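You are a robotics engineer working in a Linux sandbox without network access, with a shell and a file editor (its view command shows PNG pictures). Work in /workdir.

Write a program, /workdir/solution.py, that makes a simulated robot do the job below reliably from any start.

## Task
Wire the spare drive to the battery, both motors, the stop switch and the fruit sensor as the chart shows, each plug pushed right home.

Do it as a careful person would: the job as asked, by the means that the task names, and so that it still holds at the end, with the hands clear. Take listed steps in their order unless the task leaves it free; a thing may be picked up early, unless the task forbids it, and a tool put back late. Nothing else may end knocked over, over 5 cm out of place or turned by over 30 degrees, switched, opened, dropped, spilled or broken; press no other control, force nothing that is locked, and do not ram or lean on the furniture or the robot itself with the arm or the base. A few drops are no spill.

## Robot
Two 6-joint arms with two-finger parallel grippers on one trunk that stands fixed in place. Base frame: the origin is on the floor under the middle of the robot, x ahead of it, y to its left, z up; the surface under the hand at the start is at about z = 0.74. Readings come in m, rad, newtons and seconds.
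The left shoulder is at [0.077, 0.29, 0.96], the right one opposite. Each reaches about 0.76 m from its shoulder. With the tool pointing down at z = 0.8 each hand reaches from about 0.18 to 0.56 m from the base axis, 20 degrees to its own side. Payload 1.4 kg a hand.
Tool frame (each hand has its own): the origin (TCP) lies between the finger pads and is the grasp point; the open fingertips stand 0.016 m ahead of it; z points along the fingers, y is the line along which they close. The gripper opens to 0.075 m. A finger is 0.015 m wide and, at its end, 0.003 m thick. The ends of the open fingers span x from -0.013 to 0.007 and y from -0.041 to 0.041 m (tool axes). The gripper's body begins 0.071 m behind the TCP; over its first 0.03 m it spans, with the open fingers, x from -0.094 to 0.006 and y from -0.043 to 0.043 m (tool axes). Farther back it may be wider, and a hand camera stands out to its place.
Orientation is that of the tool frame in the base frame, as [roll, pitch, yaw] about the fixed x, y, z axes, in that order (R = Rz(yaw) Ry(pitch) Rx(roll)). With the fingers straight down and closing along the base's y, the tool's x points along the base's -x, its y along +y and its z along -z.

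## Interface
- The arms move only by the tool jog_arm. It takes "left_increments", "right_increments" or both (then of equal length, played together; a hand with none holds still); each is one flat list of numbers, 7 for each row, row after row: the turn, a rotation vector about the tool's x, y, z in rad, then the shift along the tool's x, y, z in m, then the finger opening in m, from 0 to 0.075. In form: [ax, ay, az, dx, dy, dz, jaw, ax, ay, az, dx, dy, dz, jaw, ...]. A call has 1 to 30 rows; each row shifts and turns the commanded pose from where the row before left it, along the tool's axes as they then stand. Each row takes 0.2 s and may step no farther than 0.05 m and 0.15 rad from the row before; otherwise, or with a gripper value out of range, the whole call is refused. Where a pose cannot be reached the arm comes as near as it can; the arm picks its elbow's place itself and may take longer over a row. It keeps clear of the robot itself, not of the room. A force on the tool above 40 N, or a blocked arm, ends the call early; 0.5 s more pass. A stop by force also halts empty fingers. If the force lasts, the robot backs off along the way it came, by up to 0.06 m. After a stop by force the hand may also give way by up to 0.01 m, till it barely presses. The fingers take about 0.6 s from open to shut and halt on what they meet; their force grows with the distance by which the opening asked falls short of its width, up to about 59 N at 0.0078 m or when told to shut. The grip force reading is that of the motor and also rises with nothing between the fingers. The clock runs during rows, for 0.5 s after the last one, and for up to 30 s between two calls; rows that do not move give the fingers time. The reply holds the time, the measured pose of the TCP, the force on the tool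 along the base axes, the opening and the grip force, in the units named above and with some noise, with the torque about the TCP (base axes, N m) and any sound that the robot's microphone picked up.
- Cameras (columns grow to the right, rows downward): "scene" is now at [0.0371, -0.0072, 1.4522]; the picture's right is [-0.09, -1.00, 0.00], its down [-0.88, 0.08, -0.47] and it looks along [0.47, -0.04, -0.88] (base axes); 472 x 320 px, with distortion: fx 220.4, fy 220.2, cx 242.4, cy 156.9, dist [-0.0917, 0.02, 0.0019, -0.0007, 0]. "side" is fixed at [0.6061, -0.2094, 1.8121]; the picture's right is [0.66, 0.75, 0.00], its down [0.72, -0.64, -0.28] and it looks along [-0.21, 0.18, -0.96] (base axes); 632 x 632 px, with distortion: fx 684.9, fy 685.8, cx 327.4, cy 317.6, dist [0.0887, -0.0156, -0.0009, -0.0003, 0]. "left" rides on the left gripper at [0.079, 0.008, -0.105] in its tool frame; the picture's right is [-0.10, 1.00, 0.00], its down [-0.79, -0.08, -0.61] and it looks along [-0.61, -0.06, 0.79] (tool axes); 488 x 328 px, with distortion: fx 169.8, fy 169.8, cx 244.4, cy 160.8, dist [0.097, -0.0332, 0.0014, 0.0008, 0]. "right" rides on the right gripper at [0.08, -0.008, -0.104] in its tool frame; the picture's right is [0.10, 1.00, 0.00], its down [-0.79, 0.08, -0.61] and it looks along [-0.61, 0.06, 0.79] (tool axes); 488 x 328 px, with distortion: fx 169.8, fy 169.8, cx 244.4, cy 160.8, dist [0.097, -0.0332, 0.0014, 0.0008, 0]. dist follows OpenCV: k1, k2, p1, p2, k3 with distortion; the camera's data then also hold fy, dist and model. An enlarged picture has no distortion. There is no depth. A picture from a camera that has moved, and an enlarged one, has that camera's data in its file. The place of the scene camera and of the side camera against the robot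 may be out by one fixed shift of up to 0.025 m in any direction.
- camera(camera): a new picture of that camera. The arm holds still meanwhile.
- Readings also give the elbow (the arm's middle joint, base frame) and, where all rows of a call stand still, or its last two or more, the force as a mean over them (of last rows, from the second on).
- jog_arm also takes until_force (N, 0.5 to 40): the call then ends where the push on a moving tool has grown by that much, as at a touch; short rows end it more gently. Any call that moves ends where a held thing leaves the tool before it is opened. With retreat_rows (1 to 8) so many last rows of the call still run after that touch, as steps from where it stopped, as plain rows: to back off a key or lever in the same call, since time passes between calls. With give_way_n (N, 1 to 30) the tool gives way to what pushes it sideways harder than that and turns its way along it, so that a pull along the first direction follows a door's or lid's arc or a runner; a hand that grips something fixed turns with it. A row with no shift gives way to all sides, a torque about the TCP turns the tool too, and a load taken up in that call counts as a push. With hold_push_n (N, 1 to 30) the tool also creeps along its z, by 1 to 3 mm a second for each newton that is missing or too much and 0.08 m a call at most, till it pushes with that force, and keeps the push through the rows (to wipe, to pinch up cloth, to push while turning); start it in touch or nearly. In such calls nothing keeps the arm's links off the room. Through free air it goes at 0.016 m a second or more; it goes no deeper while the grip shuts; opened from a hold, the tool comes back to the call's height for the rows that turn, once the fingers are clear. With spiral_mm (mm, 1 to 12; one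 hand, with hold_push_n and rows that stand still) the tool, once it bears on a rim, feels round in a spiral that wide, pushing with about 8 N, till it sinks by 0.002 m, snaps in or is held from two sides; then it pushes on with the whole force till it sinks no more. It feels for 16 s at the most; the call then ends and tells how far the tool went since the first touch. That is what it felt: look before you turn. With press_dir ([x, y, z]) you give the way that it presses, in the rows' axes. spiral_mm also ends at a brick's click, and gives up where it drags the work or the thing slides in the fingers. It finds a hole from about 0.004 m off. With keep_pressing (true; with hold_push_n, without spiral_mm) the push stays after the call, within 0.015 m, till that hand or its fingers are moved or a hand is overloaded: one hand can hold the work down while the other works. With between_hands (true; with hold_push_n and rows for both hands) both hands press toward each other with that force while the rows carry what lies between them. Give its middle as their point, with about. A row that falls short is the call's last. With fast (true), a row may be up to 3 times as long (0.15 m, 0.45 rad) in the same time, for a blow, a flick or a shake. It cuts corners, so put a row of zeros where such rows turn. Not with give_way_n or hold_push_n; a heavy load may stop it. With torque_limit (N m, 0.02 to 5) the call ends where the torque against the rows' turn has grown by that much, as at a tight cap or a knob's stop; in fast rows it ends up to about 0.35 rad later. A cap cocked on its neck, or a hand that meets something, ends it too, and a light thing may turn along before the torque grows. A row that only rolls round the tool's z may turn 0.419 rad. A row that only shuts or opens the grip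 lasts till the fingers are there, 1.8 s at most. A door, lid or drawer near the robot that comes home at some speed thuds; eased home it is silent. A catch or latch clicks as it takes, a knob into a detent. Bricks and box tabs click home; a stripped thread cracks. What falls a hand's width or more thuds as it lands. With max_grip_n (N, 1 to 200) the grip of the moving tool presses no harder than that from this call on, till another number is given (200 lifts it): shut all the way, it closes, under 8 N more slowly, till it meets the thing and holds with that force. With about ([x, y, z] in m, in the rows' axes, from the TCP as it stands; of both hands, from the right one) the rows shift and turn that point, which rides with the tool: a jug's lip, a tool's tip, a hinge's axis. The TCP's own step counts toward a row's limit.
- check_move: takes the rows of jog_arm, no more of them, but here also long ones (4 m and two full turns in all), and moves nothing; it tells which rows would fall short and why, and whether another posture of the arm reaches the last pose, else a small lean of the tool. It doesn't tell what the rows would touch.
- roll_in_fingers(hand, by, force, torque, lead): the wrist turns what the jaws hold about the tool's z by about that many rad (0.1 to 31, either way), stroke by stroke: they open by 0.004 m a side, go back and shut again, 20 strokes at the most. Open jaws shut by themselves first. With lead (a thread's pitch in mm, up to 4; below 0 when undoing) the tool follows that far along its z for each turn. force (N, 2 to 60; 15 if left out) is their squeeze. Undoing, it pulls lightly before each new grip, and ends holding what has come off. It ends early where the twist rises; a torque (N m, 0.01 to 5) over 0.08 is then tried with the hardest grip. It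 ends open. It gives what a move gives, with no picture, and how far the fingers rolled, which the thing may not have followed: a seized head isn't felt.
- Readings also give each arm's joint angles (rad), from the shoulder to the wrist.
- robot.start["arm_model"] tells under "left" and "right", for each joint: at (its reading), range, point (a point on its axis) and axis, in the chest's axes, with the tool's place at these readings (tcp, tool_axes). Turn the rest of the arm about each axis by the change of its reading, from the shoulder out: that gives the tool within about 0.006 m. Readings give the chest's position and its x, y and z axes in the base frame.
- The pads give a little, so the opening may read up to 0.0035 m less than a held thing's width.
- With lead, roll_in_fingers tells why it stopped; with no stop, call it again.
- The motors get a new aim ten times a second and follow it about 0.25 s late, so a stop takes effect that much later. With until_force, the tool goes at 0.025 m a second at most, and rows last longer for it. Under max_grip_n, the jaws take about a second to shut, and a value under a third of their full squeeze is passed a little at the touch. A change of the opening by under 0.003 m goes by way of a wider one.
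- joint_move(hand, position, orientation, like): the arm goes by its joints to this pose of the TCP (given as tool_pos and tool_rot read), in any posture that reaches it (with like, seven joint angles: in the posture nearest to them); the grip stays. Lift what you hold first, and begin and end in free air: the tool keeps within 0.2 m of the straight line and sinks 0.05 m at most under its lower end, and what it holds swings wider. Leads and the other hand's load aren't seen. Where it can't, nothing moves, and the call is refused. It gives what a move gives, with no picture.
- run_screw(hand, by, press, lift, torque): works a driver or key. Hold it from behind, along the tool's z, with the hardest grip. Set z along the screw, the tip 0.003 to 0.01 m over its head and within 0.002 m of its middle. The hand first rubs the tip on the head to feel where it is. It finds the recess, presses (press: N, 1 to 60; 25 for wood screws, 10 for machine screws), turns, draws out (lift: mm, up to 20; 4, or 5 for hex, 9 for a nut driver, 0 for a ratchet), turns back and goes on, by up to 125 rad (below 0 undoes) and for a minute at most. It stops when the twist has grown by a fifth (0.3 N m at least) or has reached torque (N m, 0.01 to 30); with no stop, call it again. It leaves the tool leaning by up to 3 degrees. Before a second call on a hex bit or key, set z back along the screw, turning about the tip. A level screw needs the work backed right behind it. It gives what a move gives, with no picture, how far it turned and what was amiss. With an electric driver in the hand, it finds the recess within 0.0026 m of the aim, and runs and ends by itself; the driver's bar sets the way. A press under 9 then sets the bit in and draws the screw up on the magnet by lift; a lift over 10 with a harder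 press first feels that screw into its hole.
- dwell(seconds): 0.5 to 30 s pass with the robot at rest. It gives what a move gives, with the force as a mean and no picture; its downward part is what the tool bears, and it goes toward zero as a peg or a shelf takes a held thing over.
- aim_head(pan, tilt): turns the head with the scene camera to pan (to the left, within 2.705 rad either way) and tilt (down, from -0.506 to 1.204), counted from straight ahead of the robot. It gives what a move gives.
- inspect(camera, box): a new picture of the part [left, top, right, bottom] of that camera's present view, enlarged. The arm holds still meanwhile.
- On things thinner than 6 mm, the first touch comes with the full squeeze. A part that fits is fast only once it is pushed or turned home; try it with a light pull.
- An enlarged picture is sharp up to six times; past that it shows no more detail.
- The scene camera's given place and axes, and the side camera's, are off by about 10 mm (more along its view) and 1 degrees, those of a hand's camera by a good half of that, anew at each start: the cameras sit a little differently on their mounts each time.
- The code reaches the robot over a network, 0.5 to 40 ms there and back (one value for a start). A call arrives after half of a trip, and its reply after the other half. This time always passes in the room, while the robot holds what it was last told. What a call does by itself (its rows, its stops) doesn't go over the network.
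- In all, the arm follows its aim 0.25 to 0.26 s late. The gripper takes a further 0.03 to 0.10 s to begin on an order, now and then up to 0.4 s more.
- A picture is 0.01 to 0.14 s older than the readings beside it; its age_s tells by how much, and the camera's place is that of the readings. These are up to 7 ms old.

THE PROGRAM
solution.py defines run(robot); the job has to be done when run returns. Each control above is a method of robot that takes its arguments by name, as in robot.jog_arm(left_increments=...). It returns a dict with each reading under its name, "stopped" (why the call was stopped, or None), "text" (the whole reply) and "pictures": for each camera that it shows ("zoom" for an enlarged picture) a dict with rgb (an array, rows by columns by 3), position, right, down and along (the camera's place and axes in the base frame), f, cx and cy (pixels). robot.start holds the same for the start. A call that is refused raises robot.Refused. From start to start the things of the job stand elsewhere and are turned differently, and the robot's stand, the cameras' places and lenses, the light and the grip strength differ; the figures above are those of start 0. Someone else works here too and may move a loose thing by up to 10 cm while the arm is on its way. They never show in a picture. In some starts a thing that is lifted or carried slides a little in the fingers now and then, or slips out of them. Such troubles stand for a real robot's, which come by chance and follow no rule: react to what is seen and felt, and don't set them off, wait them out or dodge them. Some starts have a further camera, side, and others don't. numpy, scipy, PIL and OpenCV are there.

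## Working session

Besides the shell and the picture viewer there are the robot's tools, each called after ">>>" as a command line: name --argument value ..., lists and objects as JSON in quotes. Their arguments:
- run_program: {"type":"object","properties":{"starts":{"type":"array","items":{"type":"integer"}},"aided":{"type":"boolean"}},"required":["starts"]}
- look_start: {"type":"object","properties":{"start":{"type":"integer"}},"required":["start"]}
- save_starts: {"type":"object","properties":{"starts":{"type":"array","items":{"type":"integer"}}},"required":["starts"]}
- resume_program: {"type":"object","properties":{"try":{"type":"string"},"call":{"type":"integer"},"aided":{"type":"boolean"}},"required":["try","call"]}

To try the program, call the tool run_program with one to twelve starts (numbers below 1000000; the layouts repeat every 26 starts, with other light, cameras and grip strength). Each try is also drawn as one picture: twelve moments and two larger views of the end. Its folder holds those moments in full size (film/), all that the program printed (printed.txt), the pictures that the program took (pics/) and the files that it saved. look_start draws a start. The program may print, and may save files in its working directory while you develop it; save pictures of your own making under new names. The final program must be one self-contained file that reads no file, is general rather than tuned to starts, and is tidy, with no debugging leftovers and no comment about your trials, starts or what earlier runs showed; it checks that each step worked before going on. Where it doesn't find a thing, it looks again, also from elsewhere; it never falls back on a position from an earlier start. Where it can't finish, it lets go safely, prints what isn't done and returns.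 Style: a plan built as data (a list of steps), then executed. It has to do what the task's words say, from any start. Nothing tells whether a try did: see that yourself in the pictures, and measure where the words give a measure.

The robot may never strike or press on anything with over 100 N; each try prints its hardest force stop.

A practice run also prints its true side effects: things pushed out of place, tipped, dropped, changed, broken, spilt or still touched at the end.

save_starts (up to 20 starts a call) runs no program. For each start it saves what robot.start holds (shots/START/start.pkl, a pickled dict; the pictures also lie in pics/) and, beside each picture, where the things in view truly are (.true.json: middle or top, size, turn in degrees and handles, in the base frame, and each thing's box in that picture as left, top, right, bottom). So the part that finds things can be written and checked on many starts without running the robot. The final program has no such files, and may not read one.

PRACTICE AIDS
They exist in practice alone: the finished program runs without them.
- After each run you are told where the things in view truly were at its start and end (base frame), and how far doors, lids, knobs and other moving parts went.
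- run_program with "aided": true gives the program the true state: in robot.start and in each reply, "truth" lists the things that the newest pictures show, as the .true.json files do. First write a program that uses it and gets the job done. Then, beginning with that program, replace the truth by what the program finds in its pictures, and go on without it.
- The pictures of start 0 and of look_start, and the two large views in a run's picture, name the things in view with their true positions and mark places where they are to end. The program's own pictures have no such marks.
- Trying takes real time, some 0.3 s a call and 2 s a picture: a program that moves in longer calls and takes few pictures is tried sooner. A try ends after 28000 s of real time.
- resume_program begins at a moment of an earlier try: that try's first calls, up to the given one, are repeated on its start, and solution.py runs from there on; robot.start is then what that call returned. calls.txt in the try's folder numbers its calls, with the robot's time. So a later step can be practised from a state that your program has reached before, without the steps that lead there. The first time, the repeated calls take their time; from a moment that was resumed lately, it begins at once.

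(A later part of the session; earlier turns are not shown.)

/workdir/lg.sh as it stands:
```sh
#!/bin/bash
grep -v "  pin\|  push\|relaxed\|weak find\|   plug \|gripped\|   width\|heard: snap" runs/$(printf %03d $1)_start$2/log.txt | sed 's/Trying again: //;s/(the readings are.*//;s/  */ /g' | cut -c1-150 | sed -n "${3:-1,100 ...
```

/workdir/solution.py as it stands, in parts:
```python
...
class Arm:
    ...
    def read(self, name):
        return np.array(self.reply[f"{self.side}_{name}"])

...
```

>>> run_program --starts '[6514,6540,6566,6592,6515,6541,6501,6516,6524,6502,6509,6517]'

```text
start 6514: the program ran to its end; ended at 785 s after 643 calls; force stops 0; side effects: none; picture: runs/045_start6514/film.png
truly, at the start (base frame, m): red lead middle [0.322, 0.192, 0.743]; red plug middle [0.309, 0.424, 0.748], turned 141.0 degrees; red plug middle [0.335, -0.041, 0.748], turned 57.0 degrees; blue lead middle [0.441, 0.055, 0.744]; blue plug middle [0.371, 0.275, 0.748], turned -149.0 degrees; blue plug middle [0.524, -0.16, 0.748], turned 29.0 degrees; yellow lead middle [0.455, -0.195, 0.744]; yellow plug middle [0.413, 0.033, 0.748], turned -119.0 degrees; yellow plug middle [0.516, -0.42, 0.748], turned 107.0 degrees; white lead middle [0.436, -0.066, 0.743]; white plug middle [0.473, 0.164, 0.748], turned -78.0 degrees; white plug middle [0.403, -0.294, 0.748], turned -95.0 degrees; green lead middle [0.401, 0.178, 0.744]; green plug middle [0.415, 0.41, 0.748], turned -168.0 degrees; green plug middle [0.389, -0.053, 0.748], turned 27.0 degrees
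truly, at the end (base frame, m): red lead middle [0.407, 0.307, 0.758]; red plug middle [0.519, 0.419, 0.78], turned -88.0 degrees; red plug middle [0.519, 0.2, 0.78], turned -36.0 degrees; blue lead middle [0.4, 0.218, 0.761]; blue plug middle [0.519, 0.151, 0.78], turned 116.0 degrees; blue plug middle [0.519, 0.298, 0.781], turned 90.0 degrees; yellow lead middle [0.421, 0.014, 0.763]; yellow plug middle [0.519, 0.1, 0.78], turned 89.0 degrees; yellow plug middle [0.519, -0.098, 0.78], turned -169.0 degrees; white lead middle [0.409, -0.073, 0.762]; white plug middle [0.519, -0.195, 0.781], turned 90.0 degrees; white plug middle [0.519, 0.049, 0.78], turned -101.0 degrees; green lead middle [0.417, -0.141, 0.767]; green plug middle [0.519, -0.285, 0.781], turned 90.0 degrees; green plug middle [0.519, 0.0, 0.781], turned 36.0 degrees
moves gbRRBBYyYWWGG cpu 69 calls 643 ['All ten plugs are home.']

start 6540: the program ran to its end; ended at 943 s after 740 calls; force stops 0; side effects: none; picture: runs/045_start6540/film.png
truly, at the start (base frame, m): red lead middle [0.322, 0.192, 0.743]; red plug middle [0.309, 0.424, 0.748], turned 141.0 degrees; red plug middle [0.335, -0.041, 0.748], turned 57.0 degrees; blue lead middle [0.441, 0.055, 0.744]; blue plug middle [0.371, 0.275, 0.748], turned -149.0 degrees; blue plug middle [0.524, -0.16, 0.748], turned 29.0 degrees; yellow lead middle [0.455, -0.195, 0.744]; yellow plug middle [0.413, 0.033, 0.748], turned -119.0 degrees; yellow plug middle [0.516, -0.42, 0.748], turned 107.0 degrees; white lead middle [0.436, -0.066, 0.743]; white plug middle [0.473, 0.164, 0.748], turned -78.0 degrees; white plug middle [0.403, -0.294, 0.748], turned -95.0 degrees; green lead middle [0.401, 0.178, 0.744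]; green plug middle [0.415, 0.41, 0.748], turned -168.0 degrees; green plug middle [0.389, -0.053, 0.748], turned 27.0 degrees
truly, at the end (base frame, m): red lead middle [0.405, 0.306, 0.761]; red plug middle [0.519, 0.201, 0.78], turned 79.0 degrees; red plug middle [0.519, 0.419, 0.78], turned 93.0 degrees; blue lead middle [0.4, 0.225, 0.76]; blue plug middle [0.519, 0.151, 0.78], turned 87.0 degrees; blue plug middle [0.519, 0.298, 0.781], turned 90.0 degrees; yellow lead middle [0.444, 0.045, 0.762]; yellow plug middle [0.519, 0.101, 0.78], turned 87.0 degrees; yellow plug middle [0.52, -0.098, 0.78], turned 42.0 degrees; white lead middle [0.409, -0.075, 0.762]; white plug middle [0.519, -0.195, 0.78], turned 90.0 degrees; white plug middle [0.518, 0.049, 0.78], turned -87.0 degrees; green lead middle [0.416, -0.144, 0.766]; green plug middle [0.519, -0.285, 0.781], turned 90.0 degrees; green plug middle [0.519, -0.001, 0.78], turned -104.0 degrees
moves gbRRBByywYyYWWGG cpu 78 calls 740 ['All ten plugs are home.']

start 6566: the program ran to its end; ended at 1020 s after 851 calls; force stops 0; side effects: none; picture: runs/045_start6566/film.png
truly, at the start (base frame, m): red lead middle [0.322, 0.192, 0.743]; red plug middle [0.309, 0.424, 0.748], turned 141.0 degrees; red plug middle [0.335, -0.041, 0.748], turned 57.0 degrees; blue lead middle [0.441, 0.055, 0.744]; blue plug middle [0.371, 0.275, 0.748], turned -149.0 degrees; blue plug middle [0.524, -0.16, 0.748], turned 29.0 degrees; yellow lead middle [0.455, -0.195, 0.744]; yellow plug middle [0.413, 0.033, 0.748], turned -119.0 degrees; yellow plug middle [0.516, -0.42, 0.748], turned 107.0 degrees; white lead middle [0.436, -0.066, 0.743]; white plug middle [0.473, 0.164,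 0.748], turned -78.0 degrees; white plug middle [0.403, -0.294, 0.748], turned -95.0 degrees; green lead middle [0.401, 0.178, 0.744]; green plug middle [0.415, 0.41, 0.748], turned -168.0 degrees; green plug middle [0.389, -0.053, 0.748], turned 27.0 degrees
truly, at the end (base frame, m): red lead middle [0.406, 0.312, 0.76]; red plug middle [0.52, 0.2, 0.78], turned 113.0 degrees; red plug middle [0.519, 0.42, 0.78], turned 90.0 degrees; blue lead middle [0.401, 0.216, 0.76]; blue plug middle [0.519, 0.151, 0.78], turned -76.0 degrees; blue plug middle [0.519, 0.298, 0.78], turned 90.0 degrees; yellow lead middle [0.424, 0.024, 0.763]; yellow plug middle [0.52, -0.098, 0.78], turned -140.0 degrees; yellow plug middle [0.519, 0.101, 0.78], turned -92.0 degrees; white lead middle [0.41, -0.074, 0.762]; white plug middle [0.519, -0.196, 0.78], turned 93.0 degrees; white plug middle [0.519, 0.05, 0.78], turned 66.0 degrees; green lead middle [0.418, -0.142, 0.766]; green plug middle [0.519, -0.285, 0.781], turned 90.0 degrees; green plug middle [0.519, 0.0, 0.781], turned 49.0 degrees
moves gbRRRBBgYyYWWGG cpu 81 calls 851 ['red lead: the red plug does not enter the POWER port.', 'All ten plugs are home.']

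start 6592: the program ran to its end; ended at 800 s after 672 calls; force stops 0; side effects: none; picture: runs/045_start6592/film.png
truly, at the start (base frame, m): red lead middle [0.322, 0.192, 0.743]; red plug middle [0.309, 0.424, 0.748], turned 141.0 degrees; red plug middle [0.335, -0.041, 0.748], turned 57.0 degrees; blue lead middle [0.441, 0.055, 0.744]; blue plug middle [0.371, 0.275, 0.748], turned -149.0 degrees; blue plug middle [0.524, -0.16, 0.748], turned 29.0 degrees; yellow lead middle [0.455, -0.195, 0.744]; yellow plug middle [0.413, 0.033, 0.748], turned -119.0 degrees; yellow plug middle [0.516, -0.42, 0.748], turned 107.0 degrees; white lead middle [0.436, -0.066, 0.743]; white plug middle [0.473, 0.164, 0.748], turned -78.0 degrees; white plug middle [0.403, -0.294, 0.748], turned -95.0 degrees; green lead middle [0.401, 0.178, 0.744]; green plug middle [0.415, 0.41, 0.748], turned -168.0 degrees; green plug middle [0.389, -0.053, 0.748], turned 27.0 degrees
truly, at the end (base frame, m): red lead middle [0.406, 0.313, 0.761]; red plug middle [0.519, 0.201, 0.78], turned 73.0 degrees; red plug middle [0.519, 0.42, 0.78], turned 90.0 degrees; blue lead middle [0.4, 0.222, 0.761]; blue plug middle [0.519, 0.151, 0.78], turned -86.0 degrees; blue plug middle [0.519, 0.298, 0.781], turned 90.0 degrees; yellow lead middle [0.406, 0.006, 0.764]; yellow plug middle [0.519, 0.101, 0.78], turned 87.0 degrees; yellow plug middle [0.52, -0.098, 0.78], turned 86.0 degrees; white lead middle [0.41, -0.075, 0.762]; white plug middle [0.519, -0.196, 0.781], turned 92.0 degrees; white plug middle [0.52, 0.05, 0.78], turned 79.0 degrees; green lead middle [0.417, -0.144, 0.765]; green plug middle [0.519, -0.285, 0.781], turned 90.0 degrees; green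 plug middle [0.519, -0.001, 0.78], turned 108.0 degrees
moves gbRRBBYyYWWGG cpu 68 calls 672 ['All ten plugs are home.']

start 6515: the program ran to its end; ended at 842 s after 702 calls; force stops 0; side effects: none; picture: runs/045_start6515/film.png
truly, at the start (base frame, m): red lead middle [0.406, 0.201, 0.743]; red plug middle [0.402, 0.431, 0.748], turned -91.0 degrees; red plug middle [0.399, -0.03, 0.748], turned -100.0 degrees; blue lead middle [0.417, 0.051, 0.745]; blue plug middle [0.354, 0.273, 0.748], turned 5.0 degrees; blue plug middle [0.469, -0.176, 0.748], turned -110.0 degrees; yellow lead middle [0.384, -0.161, 0.743]; yellow plug middle [0.372, 0.071, 0.748], turned 113.0 degrees; yellow plug middle [0.396, -0.393, 0.748], turned 150.0 degrees; white lead middle [0.459, -0.059, 0.743]; white plug middle [0.49, 0.171, 0.748], turned 55.0 degrees; white plug middle [0.426, -0.29, 0.748], turned 54.0 degrees; green lead middle [0.506, 0.292, 0.743]; green plug middle [0.504, 0.525, 0.748], turned -1.0 degrees; green plug middle [0.505, 0.06, 0.748], turned -14.0 degrees
truly, at the end (base frame, m): red lead middle [0.406, 0.309, 0.761]; red plug middle [0.519, 0.2, 0.78], turned 102.0 degrees; red plug middle [0.519, 0.419, 0.78], turned 92.0 degrees; blue lead middle [0.409, 0.189, 0.762]; blue plug middle [0.519, 0.297, 0.78], turned -88.0 degrees; blue plug middle [0.519, 0.149, 0.78], turned -93.0 degrees; yellow lead middle [0.405, 0.001, 0.76]; yellow plug middle [0.519, 0.1, 0.78], turned -101.0 degrees; yellow plug middle [0.52, -0.099, 0.78], turned -88.0 degrees; white lead middle [0.41, -0.076, 0.763]; white plug middle [0.519, -0.196, 0.78], turned 92.0 degrees; white plug middle [0.519, 0.049, 0.78], turned 87.0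 degrees; green lead middle [0.417, -0.143, 0.766]; green plug middle [0.519, -0.285, 0.781], turned 90.0 degrees; green plug middle [0.519, -0.001, 0.78], turned -78.0 degrees
moves RRBBwggYYWWWGG cpu 73 calls 702 ['green lead: the fingers did not shut on the green plu', 'white lead: the white plug sits askew in the fingers.', 'All ten plugs are home.']

start 6541: the program ran to its end; ended at 787 s after 635 calls; force stops 0; side effects: none; picture: runs/045_start6541/film.png
truly, at the start (base frame, m): red lead middle [0.406, 0.201, 0.743]; red plug middle [0.402, 0.431, 0.748], turned -91.0 degrees; red plug middle [0.399, -0.03, 0.748], turned -100.0 degrees; blue lead middle [0.417, 0.051, 0.745]; blue plug middle [0.354, 0.273, 0.748], turned 5.0 degrees; blue plug middle [0.469, -0.176, 0.748], turned -110.0 degrees; yellow lead middle [0.384, -0.161, 0.743]; yellow plug middle [0.372, 0.071, 0.748], turned 113.0 degrees; yellow plug middle [0.396, -0.393, 0.748], turned 150.0 degrees; white lead middle [0.459, -0.059, 0.743]; white plug middle [0.49, 0.171, 0.748], turned 55.0 degrees; white plug middle [0.426, -0.29, 0.748], turned 54.0 degrees; green lead middle [0.506, 0.292, 0.743]; green plug middle [0.504, 0.525, 0.748], turned -1.0 degrees; green plug middle [0.505, 0.06, 0.748], turned -14.0 degrees
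truly, at the end (base frame, m): red lead middle [0.406, 0.309, 0.761]; red plug middle [0.519, 0.2, 0.78], turned 147.0 degrees; red plug middle [0.519, 0.419, 0.78], turned 92.0 degrees; blue lead middle [0.4, 0.216, 0.762]; blue plug middle [0.519, 0.298, 0.78], turned -90.0 degrees; blue plug middle [0.519, 0.151, 0.78], turned 84.0 degrees; yellow lead middle [0.405, -0.004, 0.758]; yellow plug middle [0.519, -0.099, 0.78], turned 92.0 degrees; yellow plug middle [0.52, 0.1, 0.78], turned 98.0 degrees; white lead middle [0.41, -0.071, 0.763]; white plug middle [0.519, -0.196, 0.78], turned 92.0 degrees; white plug middle [0.519, 0.05, 0.78], turned 82.0 degrees; green lead middle [0.418, -0.14, 0.768]; green plug middle [0.519, -0.285, 0.781], turned -176.0 degrees; green plug middle [0.519, 0.0, 0.781], turned -90.0 degrees
moves RRBBwgYYgWWGG cpu 70 calls 635 ['yellow lead: stopped in row 3 (right hand): the arm w', 'All ten plugs are home.']

start 6501: the program ran to its end; ended at 734 s after 600 calls; force stops 0; side effects: none; picture: runs/045_start6501/film.png
truly, at the start (base frame, m): red lead middle [0.313, 0.052, 0.743]; red plug middle [0.365, 0.278, 0.748], turned 89.0 degrees; red plug middle [0.261, -0.175, 0.748], turned 48.0 degrees; blue lead middle [0.363, -0.195, 0.743]; blue plug middle [0.374, 0.038, 0.748], turned 41.0 degrees; blue plug middle [0.352, -0.427, 0.748], turned 121.0 degrees; yellow lead middle [0.28, -0.224, 0.743]; yellow plug middle [0.289, 0.008, 0.748], turned 86.0 degrees; yellow plug middle [0.271, -0.457, 0.748], turned 110.0 degrees; white lead middle [0.372, -0.277, 0.743]; white plug middle [0.38, -0.044, 0.748], turned 80.0 degrees; white plug middle [0.363, -0.51, 0.748], turned 49.0 degrees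; green lead middle [0.415, 0.084, 0.743]; green plug middle [0.418, 0.316, 0.748], turned 64.0 degrees; green plug middle [0.413, -0.149, 0.748], turned 68.0 degrees
truly, at the end (base frame, m): red lead middle [0.356, 0.112, 0.76]; red plug middle [0.469, 0.001, 0.78], turned -97.0 degrees; red plug middle [0.469, 0.22, 0.78], turned 89.0 degrees; blue lead middle [0.35, 0.016, 0.762]; blue plug middle [0.469, 0.099, 0.78], turned -125.0 degrees; blue plug middle [0.469, -0.049, 0.78], turned 87.0 degrees; yellow lead middle [0.354, -0.197, 0.76]; yellow plug middle [0.469, -0.298, 0.78], turned 90.0 degrees; yellow plug middle [0.469, -0.101, 0.78], turned -104.0 degrees; white lead middle [0.359, -0.275, 0.763]; white plug middle [0.469, -0.395, 0.781], turned 90.0 degrees; white plug middle [0.469, -0.151, 0.78], turned 56.0 degrees; green lead middle [0.366, -0.342, 0.765]; green plug middle [0.469, -0.484, 0.78], turned 87.0 degrees; green plug middle [0.469, -0.201, 0.78], turned -78.0 degrees
moves RRbBBgYYWWGG cpu 67 calls 600 ['blue lead: the left arm falls short.', 'All ten plugs are home.']

start 6516: the program ran to its end; ended at 725 s after 610 calls; force stops 0; side effects: none; picture: runs/045_start6516/film.png
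truly, at the start (base frame, m): red lead middle [0.399, 0.098, 0.743]; red plug middle [0.414, 0.33, 0.748], turned 134.0 degrees; red plug middle [0.383, -0.135, 0.748], turned 50.0 degrees; blue lead middle [0.48, -0.203, 0.743]; blue plug middle [0.478, 0.029, 0.748], turned 44.0 degrees; blue plug middle [0.484, -0.436, 0.748], turned 125.0 degrees; yellow lead middle [0.322, -0.252, 0.743]; yellow plug middle [0.331, -0.02, 0.748], turned 107.0 degrees; yellow plug middle [0.313, -0.485, 0.748], turned 145.0 degrees; white lead middle [0.394, -0.266, 0.743]; white plug middle [0.414, -0.034, 0.748], turned 77.0 degrees; white plug middle [0.373, -0.498, 0.748], turned 46.0 degrees; green lead middle [0.444, 0.164, 0.743]; green plug middle [0.43, 0.396, 0.748], turned 68.0 degrees; green plug middle [0.458, -0.069, 0.748], turned 72.0 degrees
truly, at the end (base frame, m): red lead middle [0.408, 0.164, 0.758]; red plug middle [0.519, 0.27, 0.78], turned 156.0 degrees; red plug middle [0.518, 0.051, 0.78], turned 95.0 degrees; blue lead middle [0.401, 0.066, 0.761]; blue plug middle [0.519, 0.149, 0.78], turned -112.0 degrees; blue plug middle [0.519, 0.001, 0.78], turned 88.0 degrees; yellow lead middle [0.404, -0.147, 0.76]; yellow plug middle [0.519, -0.051, 0.78], turned 78.0 degrees; yellow plug middle [0.52, -0.248, 0.78], turned -90.0 degrees; white lead middle [0.41, -0.223, 0.763]; white plug middle [0.519, -0.345, 0.781], turned 90.0 degrees; white plug middle [0.52, -0.1, 0.78], turned 62.0 degrees; green lead middle [0.416, -0.291, 0.765]; green plug middle [0.519, -0.434, 0.78], turned 86.0 degrees; green plug middle [0.519, -0.151, 0.781], turned -6.0 degrees
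moves RRbBBgYYWWGG cpu 69 calls 610 ['All ten plugs are home.']

start 6524: the program ran to its end; ended at 918 s after 748 calls; force stops 0; side effects: none; picture: runs/045_start6524/film.png
truly, at the start (base frame, m): red lead middle [0.309, 0.033, 0.743]; red plug middle [0.362, 0.259, 0.748], turned -102.0 degrees; red plug middle [0.263, -0.195, 0.748], turned 87.0 degrees; blue lead middle [0.442, -0.16, 0.743]; blue plug middle [0.456, 0.072, 0.748], turned 40.0 degrees; blue plug middle [0.428, -0.393, 0.748], turned 120.0 degrees; yellow lead middle [0.292, -0.208, 0.745]; yellow plug middle [0.256, 0.021, 0.748], turned -109.0 degrees; yellow plug middle [0.323, -0.438, 0.748], turned -41.0 degrees; white lead middle [0.376, -0.105, 0.743]; white plug middle [0.385, 0.127, 0.748], turned 166.0 degrees; white plug middle [0.383, -0.337, 0.748], turned -66.0 degrees; green lead middle [0.352, 0.133, 0.744]; green plug middle [0.302, 0.36, 0.748], turned -44.0 degrees; green plug middle [0.409, -0.093, 0.748], turned -76.0 degrees
truly, at the end (base frame, m): red lead middle [0.359, 0.152, 0.759]; red plug middle [0.469, 0.049, 0.779], turned -52.0 degrees; red plug middle [0.47, 0.27, 0.78], turned 90.0 degrees; blue lead middle [0.358, 0.048, 0.76]; blue plug middle [0.469, -0.001, 0.78], turned 93.0 degrees; blue plug middle [0.469, 0.148, 0.78], turned 57.0 degrees; yellow lead middle [0.354, -0.146, 0.76]; yellow plug middle [0.469, -0.05, 0.78], turned -167.0 degrees; yellow plug middle [0.469, -0.248, 0.78], turned -90.0 degrees; white lead middle [0.359, -0.223, 0.763]; white plug middle [0.469, -0.345, 0.781], turned 90.0 degrees; white plug middle [0.469, -0.101, 0.78], turned -87.0 degrees; green lead middle [0.367, -0.29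, 0.766]; green plug middle [0.469, -0.434, 0.781], turned 87.0 degrees; green plug middle [0.469, -0.15, 0.781], turned -10.0 degrees
moves RRbbBBwgYYWWWGG cpu 76 calls 748 ['white lead: stopped in row 5 (right hand): the arm wa', 'green lead: the right arm falls short.', 'All ten plugs are home.']

start 6502: the program ran to its end; ended at 719 s after 596 calls; force stops 0; side effects: none; picture: runs/045_start6502/film.png
truly, at the start (base frame, m): red lead middle [0.311, 0.096, 0.743]; red plug middle [0.347, 0.326, 0.748], turned 129.0 degrees; red plug middle [0.274, -0.134, 0.748], turned 45.0 degrees; blue lead middle [0.432, -0.252, 0.743]; blue plug middle [0.428, -0.019, 0.748], turned 44.0 degrees; blue plug middle [0.436, -0.484, 0.748], turned 125.0 degrees; yellow lead middle [0.3, -0.283, 0.743]; yellow plug middle [0.3, -0.05, 0.748], turned 110.0 degrees; yellow plug middle [0.301, -0.515, 0.748], turned 147.0 degrees; white lead middle [0.367, -0.308, 0.743]; white plug middle [0.37, -0.075, 0.748], turned 81.0 degrees; white plug middle [0.363, -0.541, 0.748], turned 50.0 degrees; green lead middle [0.426, 0.071, 0.743]; green plug middle [0.449, 0.303, 0.748], turned 59.0 degrees; green plug middle [0.403, -0.16, 0.748], turned 63.0 degrees
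truly, at the end (base frame, m): red lead middle [0.356, 0.113, 0.761]; red plug middle [0.469, 0.001, 0.78], turned -93.0 degrees; red plug middle [0.469, 0.221, 0.78], turned 88.0 degrees; blue lead middle [0.349, 0.026, 0.761]; blue plug middle [0.469, 0.099, 0.78], turned -93.0 degrees; blue plug middle [0.469, -0.049, 0.78], turned 104.0 degrees; yellow lead middle [0.354, -0.199, 0.76]; yellow plug middle [0.469, -0.298, 0.781], turned 90.0 degrees; yellow plug middle [0.469, -0.101, 0.78], turned -93.0 degrees; white lead middle [0.359, -0.274, 0.763]; white plug middle [0.469, -0.395, 0.781], turned 90.0 degrees; white plug middle [0.469, -0.151, 0.78], turned -68.0 degrees; green lead middle [0.367, -0.341, 0.766]; green plug middle [0.47, -0.485, 0.781], turned 90.0 degrees; green plug middle [0.469, -0.2, 0.78], turned 21.0 degrees
moves RRbBBgYYWWGG cpu 65 calls 596 ['All ten plugs are home.']

start 6509: the program ran to its end; ended at 801 s after 650 calls; force stops 0; side effects: none; picture: runs/045_start6509/film.png
truly, at the start (base frame, m): red lead middle [0.282, 0.217, 0.743]; red plug middle [0.286, 0.45, 0.748], turned 88.0 degrees; red plug middle [0.281, -0.016, 0.748], turned 81.0 degrees; blue lead middle [0.423, -0.021, 0.745]; blue plug middle [0.416, 0.209, 0.748], turned -116.0 degrees; blue plug middle [0.422, -0.252, 0.748], turned -91.0 degrees; yellow lead middle [0.283, -0.121, 0.743]; yellow plug middle [0.262, 0.111, 0.748], turned 109.0 degrees; yellow plug middle [0.304, -0.352, 0.748], turned 127.0 degrees; white lead middle [0.385, -0.121, 0.743]; white plug middle [0.42, 0.106, 0.748], turned 132.0 degrees; white plug middle [0.404, -0.351, 0.748], turned 110.0 degrees; green lead middle [0.363, 0.132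, 0.743]; green plug middle [0.384, 0.364, 0.748], turned -73.0 degrees; green plug middle [0.346, -0.1, 0.748], turned -60.0 degrees; wiring chart middle [0.712, 0.076, 0.873], turned -92.0 degrees
truly, at the end (base frame, m): red lead middle [0.356, 0.258, 0.761]; red plug middle [0.469, 0.151, 0.78], turned -99.0 degrees; red plug middle [0.469, 0.37, 0.781], turned 90.0 degrees; blue lead middle [0.351, 0.177, 0.765]; blue plug middle [0.469, 0.248, 0.781], turned 90.0 degrees; blue plug middle [0.469, 0.101, 0.78], turned -105.0 degrees; yellow lead middle [0.354, -0.055, 0.759]; yellow plug middle [0.469, 0.049, 0.78], turned 93.0 degrees; yellow plug middle [0.469, -0.149, 0.78], turned -88.0 degrees; white lead middle [0.361, -0.122, 0.759]; white plug middle [0.469, -0.001, 0.78], turned 84.0 degrees; white plug middle [0.469, -0.245, 0.78], turned -89.0 degrees; green lead middle [0.368, -0.194, 0.761]; green plug middle [0.47, -0.335, 0.78], turned 90.0 degrees; green plug middle [0.469, -0.051, 0.78], turned -93.0 degrees
moves RRBBwwgYYWWGG cpu 70 calls 650 ['All ten plugs are home.']

start 6517: the program ran to its end; ended at 841 s after 684 calls; force stops 0; side effects: none; picture: runs/045_start6517/film.png
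truly, at the start (base frame, m): red lead middle [0.352, 0.196, 0.744]; red plug middle [0.312, 0.424, 0.748], turned -166.0 degrees; red plug middle [0.413, -0.029, 0.748], turned -54.0 degrees; blue lead middle [0.499, -0.137, 0.743]; blue plug middle [0.491, 0.095, 0.748], turned 45.0 degrees; blue plug middle [0.508, -0.37, 0.748], turned 126.0 degrees; yellow lead middle [0.467, -0.032, 0.743]; yellow plug middle [0.47, 0.201, 0.748], turned 109.0 degrees; yellow plug middle [0.463, -0.265, 0.748], turned 146.0 degrees; white lead middle [0.378, -0.028, 0.743]; white plug middle [0.382, 0.205, 0.748], turned 71.0 degrees; white plug middle [0.386, -0.261, 0.748], turned 93.0 degrees; green lead middle [0.368, 0.226, 0.744]; green plug middle [0.418, 0.452, 0.748], turned -148.0 degrees; green plug middle [0.324, -0.001, 0.748], turned 59.0 degrees
truly, at the end (base frame, m): red lead middle [0.406, 0.309, 0.761]; red plug middle [0.519, 0.201, 0.78], turned -103.0 degrees; red plug middle [0.519, 0.42, 0.78], turned 91.0 degrees; blue lead middle [0.401, 0.215, 0.761]; blue plug middle [0.519, 0.151, 0.78], turned -109.0 degrees; blue plug middle [0.519, 0.298, 0.781], turned 90.0 degrees; yellow lead middle [0.458, 0.047, 0.762]; yellow plug middle [0.519, 0.101, 0.78], turned 86.0 degrees; yellow plug middle [0.519, -0.099, 0.78], turned -94.0 degrees; white lead middle [0.41, -0.07, 0.763]; white plug middle [0.519, -0.195, 0.781], turned 91.0 degrees; white plug middle [0.519, 0.051, 0.78], turned 88.0 degrees; green lead middle [0.418, -0.141, 0.766]; green plug middle [0.519, -0.285, 0.781], turned 90.0 degrees; green plug middle [0.519, 0.0, 0.781], turned 38.0 degrees
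moves RRBgBgYyYWwWGG cpu 73 calls 684 ['All ten plugs are home.']
```

```bash
cd /workdir; for s in 6501 6524 6541 6515; do echo == $s; grep -B7 -A2 "PRINT Setback" runs/045_start$s/log.txt | sed 's/  */ /g' | cut -c1-210; done; sed -n '/does not enter/q;p' runs/045_start6566/log.txt | tail -62 | sed 's/  */ /g'| cut -c1-170
```

```text
== 6501
79 pin [4.7 1.4 0.8] -> [3.6 1.2 0.1] F [-6.5 3.3 1.3] 2
80 push [ 5. -2.5 -0.2] 
81 pin [4.7 0.9 0.4] -> [4.3 1.1 0.1] F [-9.3 4.7 2.3] 2
82 push [11 0 0] 14
83 TEXT heard: snap
84 relaxed [-3.2 -1.7 2.5]
85 TEXT left hand out of reach, approached as far as the arm can: row 1 (row 1: the arm can't take that pose from this posture; short by 0.0 m and 0.07 rad)
86 PRINT Setback with the blue lead: the left arm falls short.
87 survey t=372 cpu=44 [0.1, -0.1, -0.0, -0.5] 6 
88 MOVE call 307 lay_down right green [ 7 -12 -92 -72 -49 8] cov [] grasp 1.5 -> None [ -90 -160 -480] [ -64 -110 -150 50]
== 6524
173 pin [ 2.6 -0.7 -0.6] -> [ 2.4 -0.4 -0.5] F [-3.1 -0.3 0.1] 2
174 push [3. 0.5 0.6] 
175 pin [ 3.6 1.5 -0.4] -> [ 2.7 1.3 -1.5] F [-4.9 -0.3 -1.7] 2
176 push [ 5. -2. 2.3] 
177 pin [ 4.1 0.1 -0.2] -> [ 3. 1.2 -1.4] F [-7. 2.1 -3.3] 2
178 push [ 7. -2.8 3.1] 
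179 TEXT stopped in row 5 (right hand): the arm was blocked; the commanded pose is now the measured one
180 PRINT Setback with the white lead: stopped in row 5 (right hand): the arm was blocked; the commanded pose is now the measured one.
181 weak find 165 white 0.00 0.00 False
182 weak find 166 white -0.00 0.00 False
--
213 pin [ 1.2 0.6 -0.4] -> [ 1.4 0.8 -0.2] F [-2.4 -0.7 1. ] 0
214 push [ 3. -1. 0.2] 
215 pin [4.2 0.2 0.3] -> [ 3.2 0.9 -0.3] F [-6.3 -0.1 -0.1] 0
216 push [11 0 0] 14
217 TEXT heard: snap
218 relaxed [-1.8 0.8 3.8]
219 TEXT right hand out of reach, approached as far as the arm can: row 1 (row 1: the arm can't take that pose from this posture; short by 0.0 m and 0.087 rad)
220 PRINT Setback with the green lead: the right arm falls short.
221 survey t=865 cpu=72 [0.1, -0.8, 0.3, 0.4, 0.2, -0.1, -0.1, -0.6, -0.5] 1 
222 MOVE call 703 insert right green [ 4 -4 -57 -140 -406 7] cov [14] grasp 0.0 -> fruit sensor [ -90 -110 -360] None
== 6541
104 push [ 3. -1.3 -1.2] 
105 pin [ 3.1 -3.3 -1.5] -> [ 2.3 -2.2 -1.7] F [-9.3 -3.7 1.7] 3
106 push [5. 2.4 1.8] 
107 pin [5.9 1.6 2.5] -> [4.5 0.6 0.2] F [-9.6 -7. -2. ] 3
108 push [11 0 0] 14
109 TEXT heard: snap
110 TEXT stopped in row 3 (right hand): the arm was blocked; the commanded pose is now the measured one
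111 PRINT Setback with the yellow lead: stopped in row 3 (right hand): the arm was blocked; the commanded pose is now the measured one.
112 survey t=479 cpu=50 [-0.5, -0.4, -0.2, -0.6, -0.4] 5 
113 MOVE call 388 insert right yellow [ -3 4 -84 -140 -385 8] cov [] grasp 0.0 -> Y motor [ -60 -150 -320] None
== 6515
86 aloft F [-2.9 -3.7 -4.2]
87 survey t=386 cpu=43 [-0.3, -0.0, 0.5, -0.6] 6 
88 MOVE call 330 lay_down right green [ 11 -7 -90 -29 -40 8] cov [] grasp 4.9 -> None [ -75 -110 -420] [ -58 -96 -140 90]
89 plug [ 4. -4.9 -93.1 -28.2 -41.9 6.4] tool z 80.4
90 plug [ 0.4 -0.3 -92.5 -28. -41.4 7.2] tool z 51.5
91 plug [ 0.4 0. -92.5 -27. -41.9 9. ] tool z 36.8
92 width 0.0
93 PRINT Setback with the green lead: the fingers did not shut on the green plug alone.
94 relaxed [-3.7 -0.9 8.1]
95 relaxed [-3.7 -0.9 8.1]
--
160 MOVE call 547 insert right white [ 1 25 -35 -120 -401 8] cov [] grasp 2.7 -> stop switch [ -75 -100 -340] None
161 plug [ 9.4 34.1 -32.7 -126.6 -396.5 14.9] tool z 85.5
162 plug [ 9.5 34.3 -33.1 -126.3 -397.3 16.3] tool z 56.9
163 plug [ 9.6 34.2 -33.2 -125.9 -397. 17.5] tool z 45.9
164 width 0.0148
165 gripped 0.0148 [-120.9 -394.1 32.7]
166 pin held [ 2.2 -19.9 0.3 5.8 0.6 3.7]
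167 PRINT Setback with the white lead: the white plug sits askew in the fingers.
168 weak find 155 white -0.00 0.00 False
169 weak find 156 white 0.00 0.00 False
36 push [11 0 0] 14
37 relaxed [-4.2 -1.4 2.8]
38 pin held [-2.2 -6.1 1.7 2.9 -1.6 -1.9]
39 pin [ 6.4 3.4 -0.9] -> [7.5 1.1 0.1] F [-4.2 -1.4 2.8] 5
40 push [11 0 0] 18
41 pin held [-2.4 -6.1 2. 2.8 -1.7 -1.8]
42 pin [ 5. 0.8 -0.4] -> [6.3 1. 0.1] F [-0.7 -1.7 0.4] 5
43 push [11 0 0] 23
44 pin held [-2.4 -6. 2.1 2.8 -1.7 -1.8]
45 pin [ 2. 1.1 -0.2] -> [ 0.3 1.4 -0.5] F [-2.1 -0.5 3.2] 5
46 pin face [-43.2 11.1 -13.5] -> [-43. 12.3 -14.8] 7
47 pin held [-2.6 -6. 2.2 2.8 -1.8 -1.7]
48 pin [-7.3 -1.6 0. ] -> [-6.7 -1.6 0.8] F [-3.8 0.2 1.1] 6
49 pin creep [[-17.0, 0.2, 1.9], [-14.1, 0.0, -0.4], [-7.4, -1.7, 0.0], [-0.9, -0.8, 1.5], [-0.2, 0.4, -0.6], [2.2, 0.5, 0.4]]
50 pin [2.2 0.5 0.4] -> [2.1 1. 0.2] F [-3.2 1.2 0.8] 5
51 push [ 3. -1.2 -0.2] 
52 pin [4. 0.3 0.5] -> [3.7 1. 0.1] F [-7.8 2.9 1.8] 5
53 push [11 0 0] 14
54 relaxed [-5.1 1. 4. ]
55 pin held [-2.3 -6.1 1.9 2.9 -1.6 -2. ]
56 pin [ 7.1 3.3 -0.5] -> [7.3 1.1 0.2] F [-5.1 1. 4. ] 5
57 push [11 0 0] 18
58 pin held [-2.3 -6.2 2. 2.9 -1.7 -1.8]
59 pin [ 4.3 2.4 -0.6] -> [6.1 1. 0.1] F [ 0.1 -1.8 0.7] 5
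60 push [11 0 0] 23
61 pin held [-2.2 -6.3 1.9 2.4 -1.7 -1.2]
62 pin [-22.2 8.1 -10.2] -> [-23.4 9.3 -10.4] F [-1.2 0. 0.7] 6
63 pin face [-36.2 7.2 -14.2] -> [-36.9 8.7 -15.8] 7
64 pin held [-2.6 -8.8 2.2 3.4 -1.8 -1. ]
65 pin [-8.5 -2.5 0.5] -> [-8.1 -2.9 1.5] F [-2.6 0.1 0. ] 6
66 pin creep [[-18.1, 1.9, -2.4], [-15.3, -0.2, -2.3], [-8.2, -2.4, -0.3], [-9.8, -1.4, -0.9], [-6.6, 0.4, -0.4], [-3.4, -0.8, 0.2], [-1.1, 1.0, 0.5], [1.3, -1.8, -0.3]]
67 pin [ 1.3 -1.8 -0.3] -> [ 1.5 -1.6 -0.3] F [-3.5 1.1 0.6] 5
68 push [3. 1.8 0.3] 
69 pin [4.8 2.1 0.9] -> [3.6 1.1 0.1] F [-7.1 -0.9 0.1] 5
70 push [ 5. -2.2 -0.2] 
71 pin [ 5.9 -0.9 0.2] -> [5.1 1. 0.1] F [-10. 3.1 1.4] 5
72 push [11 0 0] 14
73 pin held [-2.4 -8.9 2. 3.5 -1.7 -0.9]
74 pin [ 3.9 2.8 -1.2] -> [6.2 1. 0. ] F [-2.6 -0.2 -0.5] 5
75 push [11 0 0] 18
76 relaxed [-1.1 -1. 4. ]
77 pin held [-2.4 -8.8 2.1 3.5 -1.7 -0.8]
78 pin [ 1.8 1.8 -0.5] -> [ 2.1 1.1 -0.3] F [-1.1 -1. 4. ] 5
79 push [11 0 0] 23
80 pin held [-2.1 -9.3 1.9 2.9 -1.7 -0.1]
81 pin [-29. 10.2 -7.8] -> [-29. 10.5 -7.8] F [-1. 0.2 1.3] 7
82 pin face [-36.9 7.1 -14.8] -> [-38.3 8.7 -15.7] 6
83 pin held [-2.5 -9. 2.2 3.5 -1.7 -0.8]
84 pin [-8.8 -1.1 -0.3] -> [-8. -1.8 0.3] F [-2.6 0.9 1.5] 6
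85 pin creep [[-21.7, 1.4, -4.9], [-12.1, 0.5, 1.2], [-7.8, -1.2, -0.6], [-3.0, 0.1, 1.1], [-1.2, -0.7, -0.2], [-0.2, 0.9, -1.2], [2.3, 0.6, -0.2]]
86 pin [ 2.3 0.6 -0.2] -> [1.9 1. 0.1] F [-2.5 -0.6 1.3] 5
87 push [ 3. -1.2 -0.1] 
88 pin [ 5.1 -0.1 0.8] -> [4.2 0.9 0. ] F [-8.4 3. 1.1] 5
89 push [11 0 0] 14
90 pin held [-2.2 -9.1 2. 3.6 -1.7 -0.9]
91 pin [ 4.9 3.3 -0.7] -> [ 5.9 1. -0.1] F [-1.8 0.8 0.4] 5
92 push [11 0 0] 18
93 pin held [-2.2 -9.6 2.1 2.9 -1.7 0.3]
94 pin [-24.8 9.1 -9.1] -> [-25. 9.4 -8.7] F [ 0.4 -1.3 0.7] 7
95 push [11 0 0] 23
96 pin held [-2.3 -9.6 2.2 2.9 -1.8 0.3]
97 pin [-37. 12.3 -9.2] -> [-36.3 12.4 -9.1] F [-2.1 0.8 0.8] 6
```

```bash
cd /workdir && cp final_v4.py solution.py && wc -l solution.py && python -c "import ast;ast.parse(open('solution.py').read())" && grep -n "open(\|np.load\|pickle\|truth\|imwrite" solution.py | head -20; sed -n 1,80p solution.py
```

```text
1761 solution.py
"""Wires the packer drive to the battery, both motors, the stop switch and the fruit sensor.

Places are given in the bench frame: its origin is on the table under the drive's middle port,
x points into the fronts of the units, y to the left along their row and z up. A pose is a 4 x 4
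matrix. A plug's frame has its origin in the middle of its body and x along its pin.
"""
from collections import namedtuple
from contextlib import suppress
from itertools import product, takewhile

import cv2
import numpy as np
from scipy.optimize import least_squares
from scipy.sparse import coo_matrix
from scipy.sparse.csgraph import dijkstra
from scipy.spatial.distance import cdist
from scipy.spatial.transform import Rotation
from scipy.special import softmax

# ---------------------------------------------------------------- the job and its parts

# The wiring chart: for each lead, the port of the drive and the unit.
CHART = {
    "red": ("POWER port", "battery"),
    "blue": ("X port", "X motor"),
    "yellow": ("Y port", "Y motor"),
    "white": ("STOP port", "stop switch"),
    "green": ("SENSOR port", "fruit sensor"),
}
LEAD_COLOURS = list(CHART)
COLOUR_AT = {name: colour for colour, names in CHART.items() for name in names}

# The units, screwed down in one row. `top` is the box of what stands on a unit: x, half width, z.
Unit = namedtuple("Unit", "y width height depth rgb top")
BATTERY = Unit(0.320, 0.110, 0.078, 0.070, (75, 75, 82), (0.000, 0.055, 0.094))
X_MOTOR = Unit(0.198, 0.070, 0.074, 0.069, (150, 143, 130), (0.005, 0.029, 0.122))
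DRIVE = Unit(0.000, 0.2595, 0.079, 0.072, (42, 40, 46), (0.030, 0.125, 0.092))
Y_MOTOR = X_MOTOR._replace(y=-0.198)
STOP = Unit(-0.295, 0.062, 0.074, 0.060, (200, 155, 20), (0.008, 0.022, 0.102))
SENSOR = Unit(-0.385, 0.056, 0.074, 0.050, (35, 75, 140), (0.015, 0.010, 0.114))
UNITS = [BATTERY, X_MOTOR, DRIVE, Y_MOTOR, STOP, SENSOR]
UNIT_ROUNDING = 0.0035
TABLE_RGB = (190, 172, 140)
TABLE_Z = 0.74
TABLE_FRONT, TABLE_HALF_WIDTH = -0.255, 0.588
CABLE_LENGTH = 0.42
LEAD_LENGTH = 0.47  # from the middle of one plug to that of the other

Socket = namedtuple("Socket", "unit place")
SOCKETS = {name: Socket(unit, np.array([0.0, unit.y + y, 0.040])) for name, unit, y in [
    ("battery", BATTERY, 0), ("X motor", X_MOTOR, 0), ("POWER port", DRIVE, 0.10),
    ("X port", DRIVE, 0.05), ("Y port", DRIVE, 0), ("STOP port", DRIVE, -0.05),
    ("SENSOR port", DRIVE, -0.10), ("Y motor", Y_MOTOR, 0), ("stop switch", STOP, 0),
    ("fruit sensor", SENSOR, 0)]}
HOLE_RADIUS, RIM_RADIUS = 0.0033, 0.0039


class Setback(Exception):
    """A step went wrong, so that the table has to be looked at anew."""


# ---------------------------------------------------------------- geometry

inv = np.linalg.inv
norm = np.linalg.norm


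def pose(rotation=np.eye(3), place=(0, 0, 0)):
    result = np.eye(4)
    result[:3, :3], result[:3, 3] = rotation, place
    return result


def turn(x=0.0, y=0.0, z=0.0):
    return pose(Rotation.from_rotvec([x, y, z]).as_matrix())


def shift(x=0.0, y=0.0, z=0.0):
    return pose(place=(x, y, z))
```

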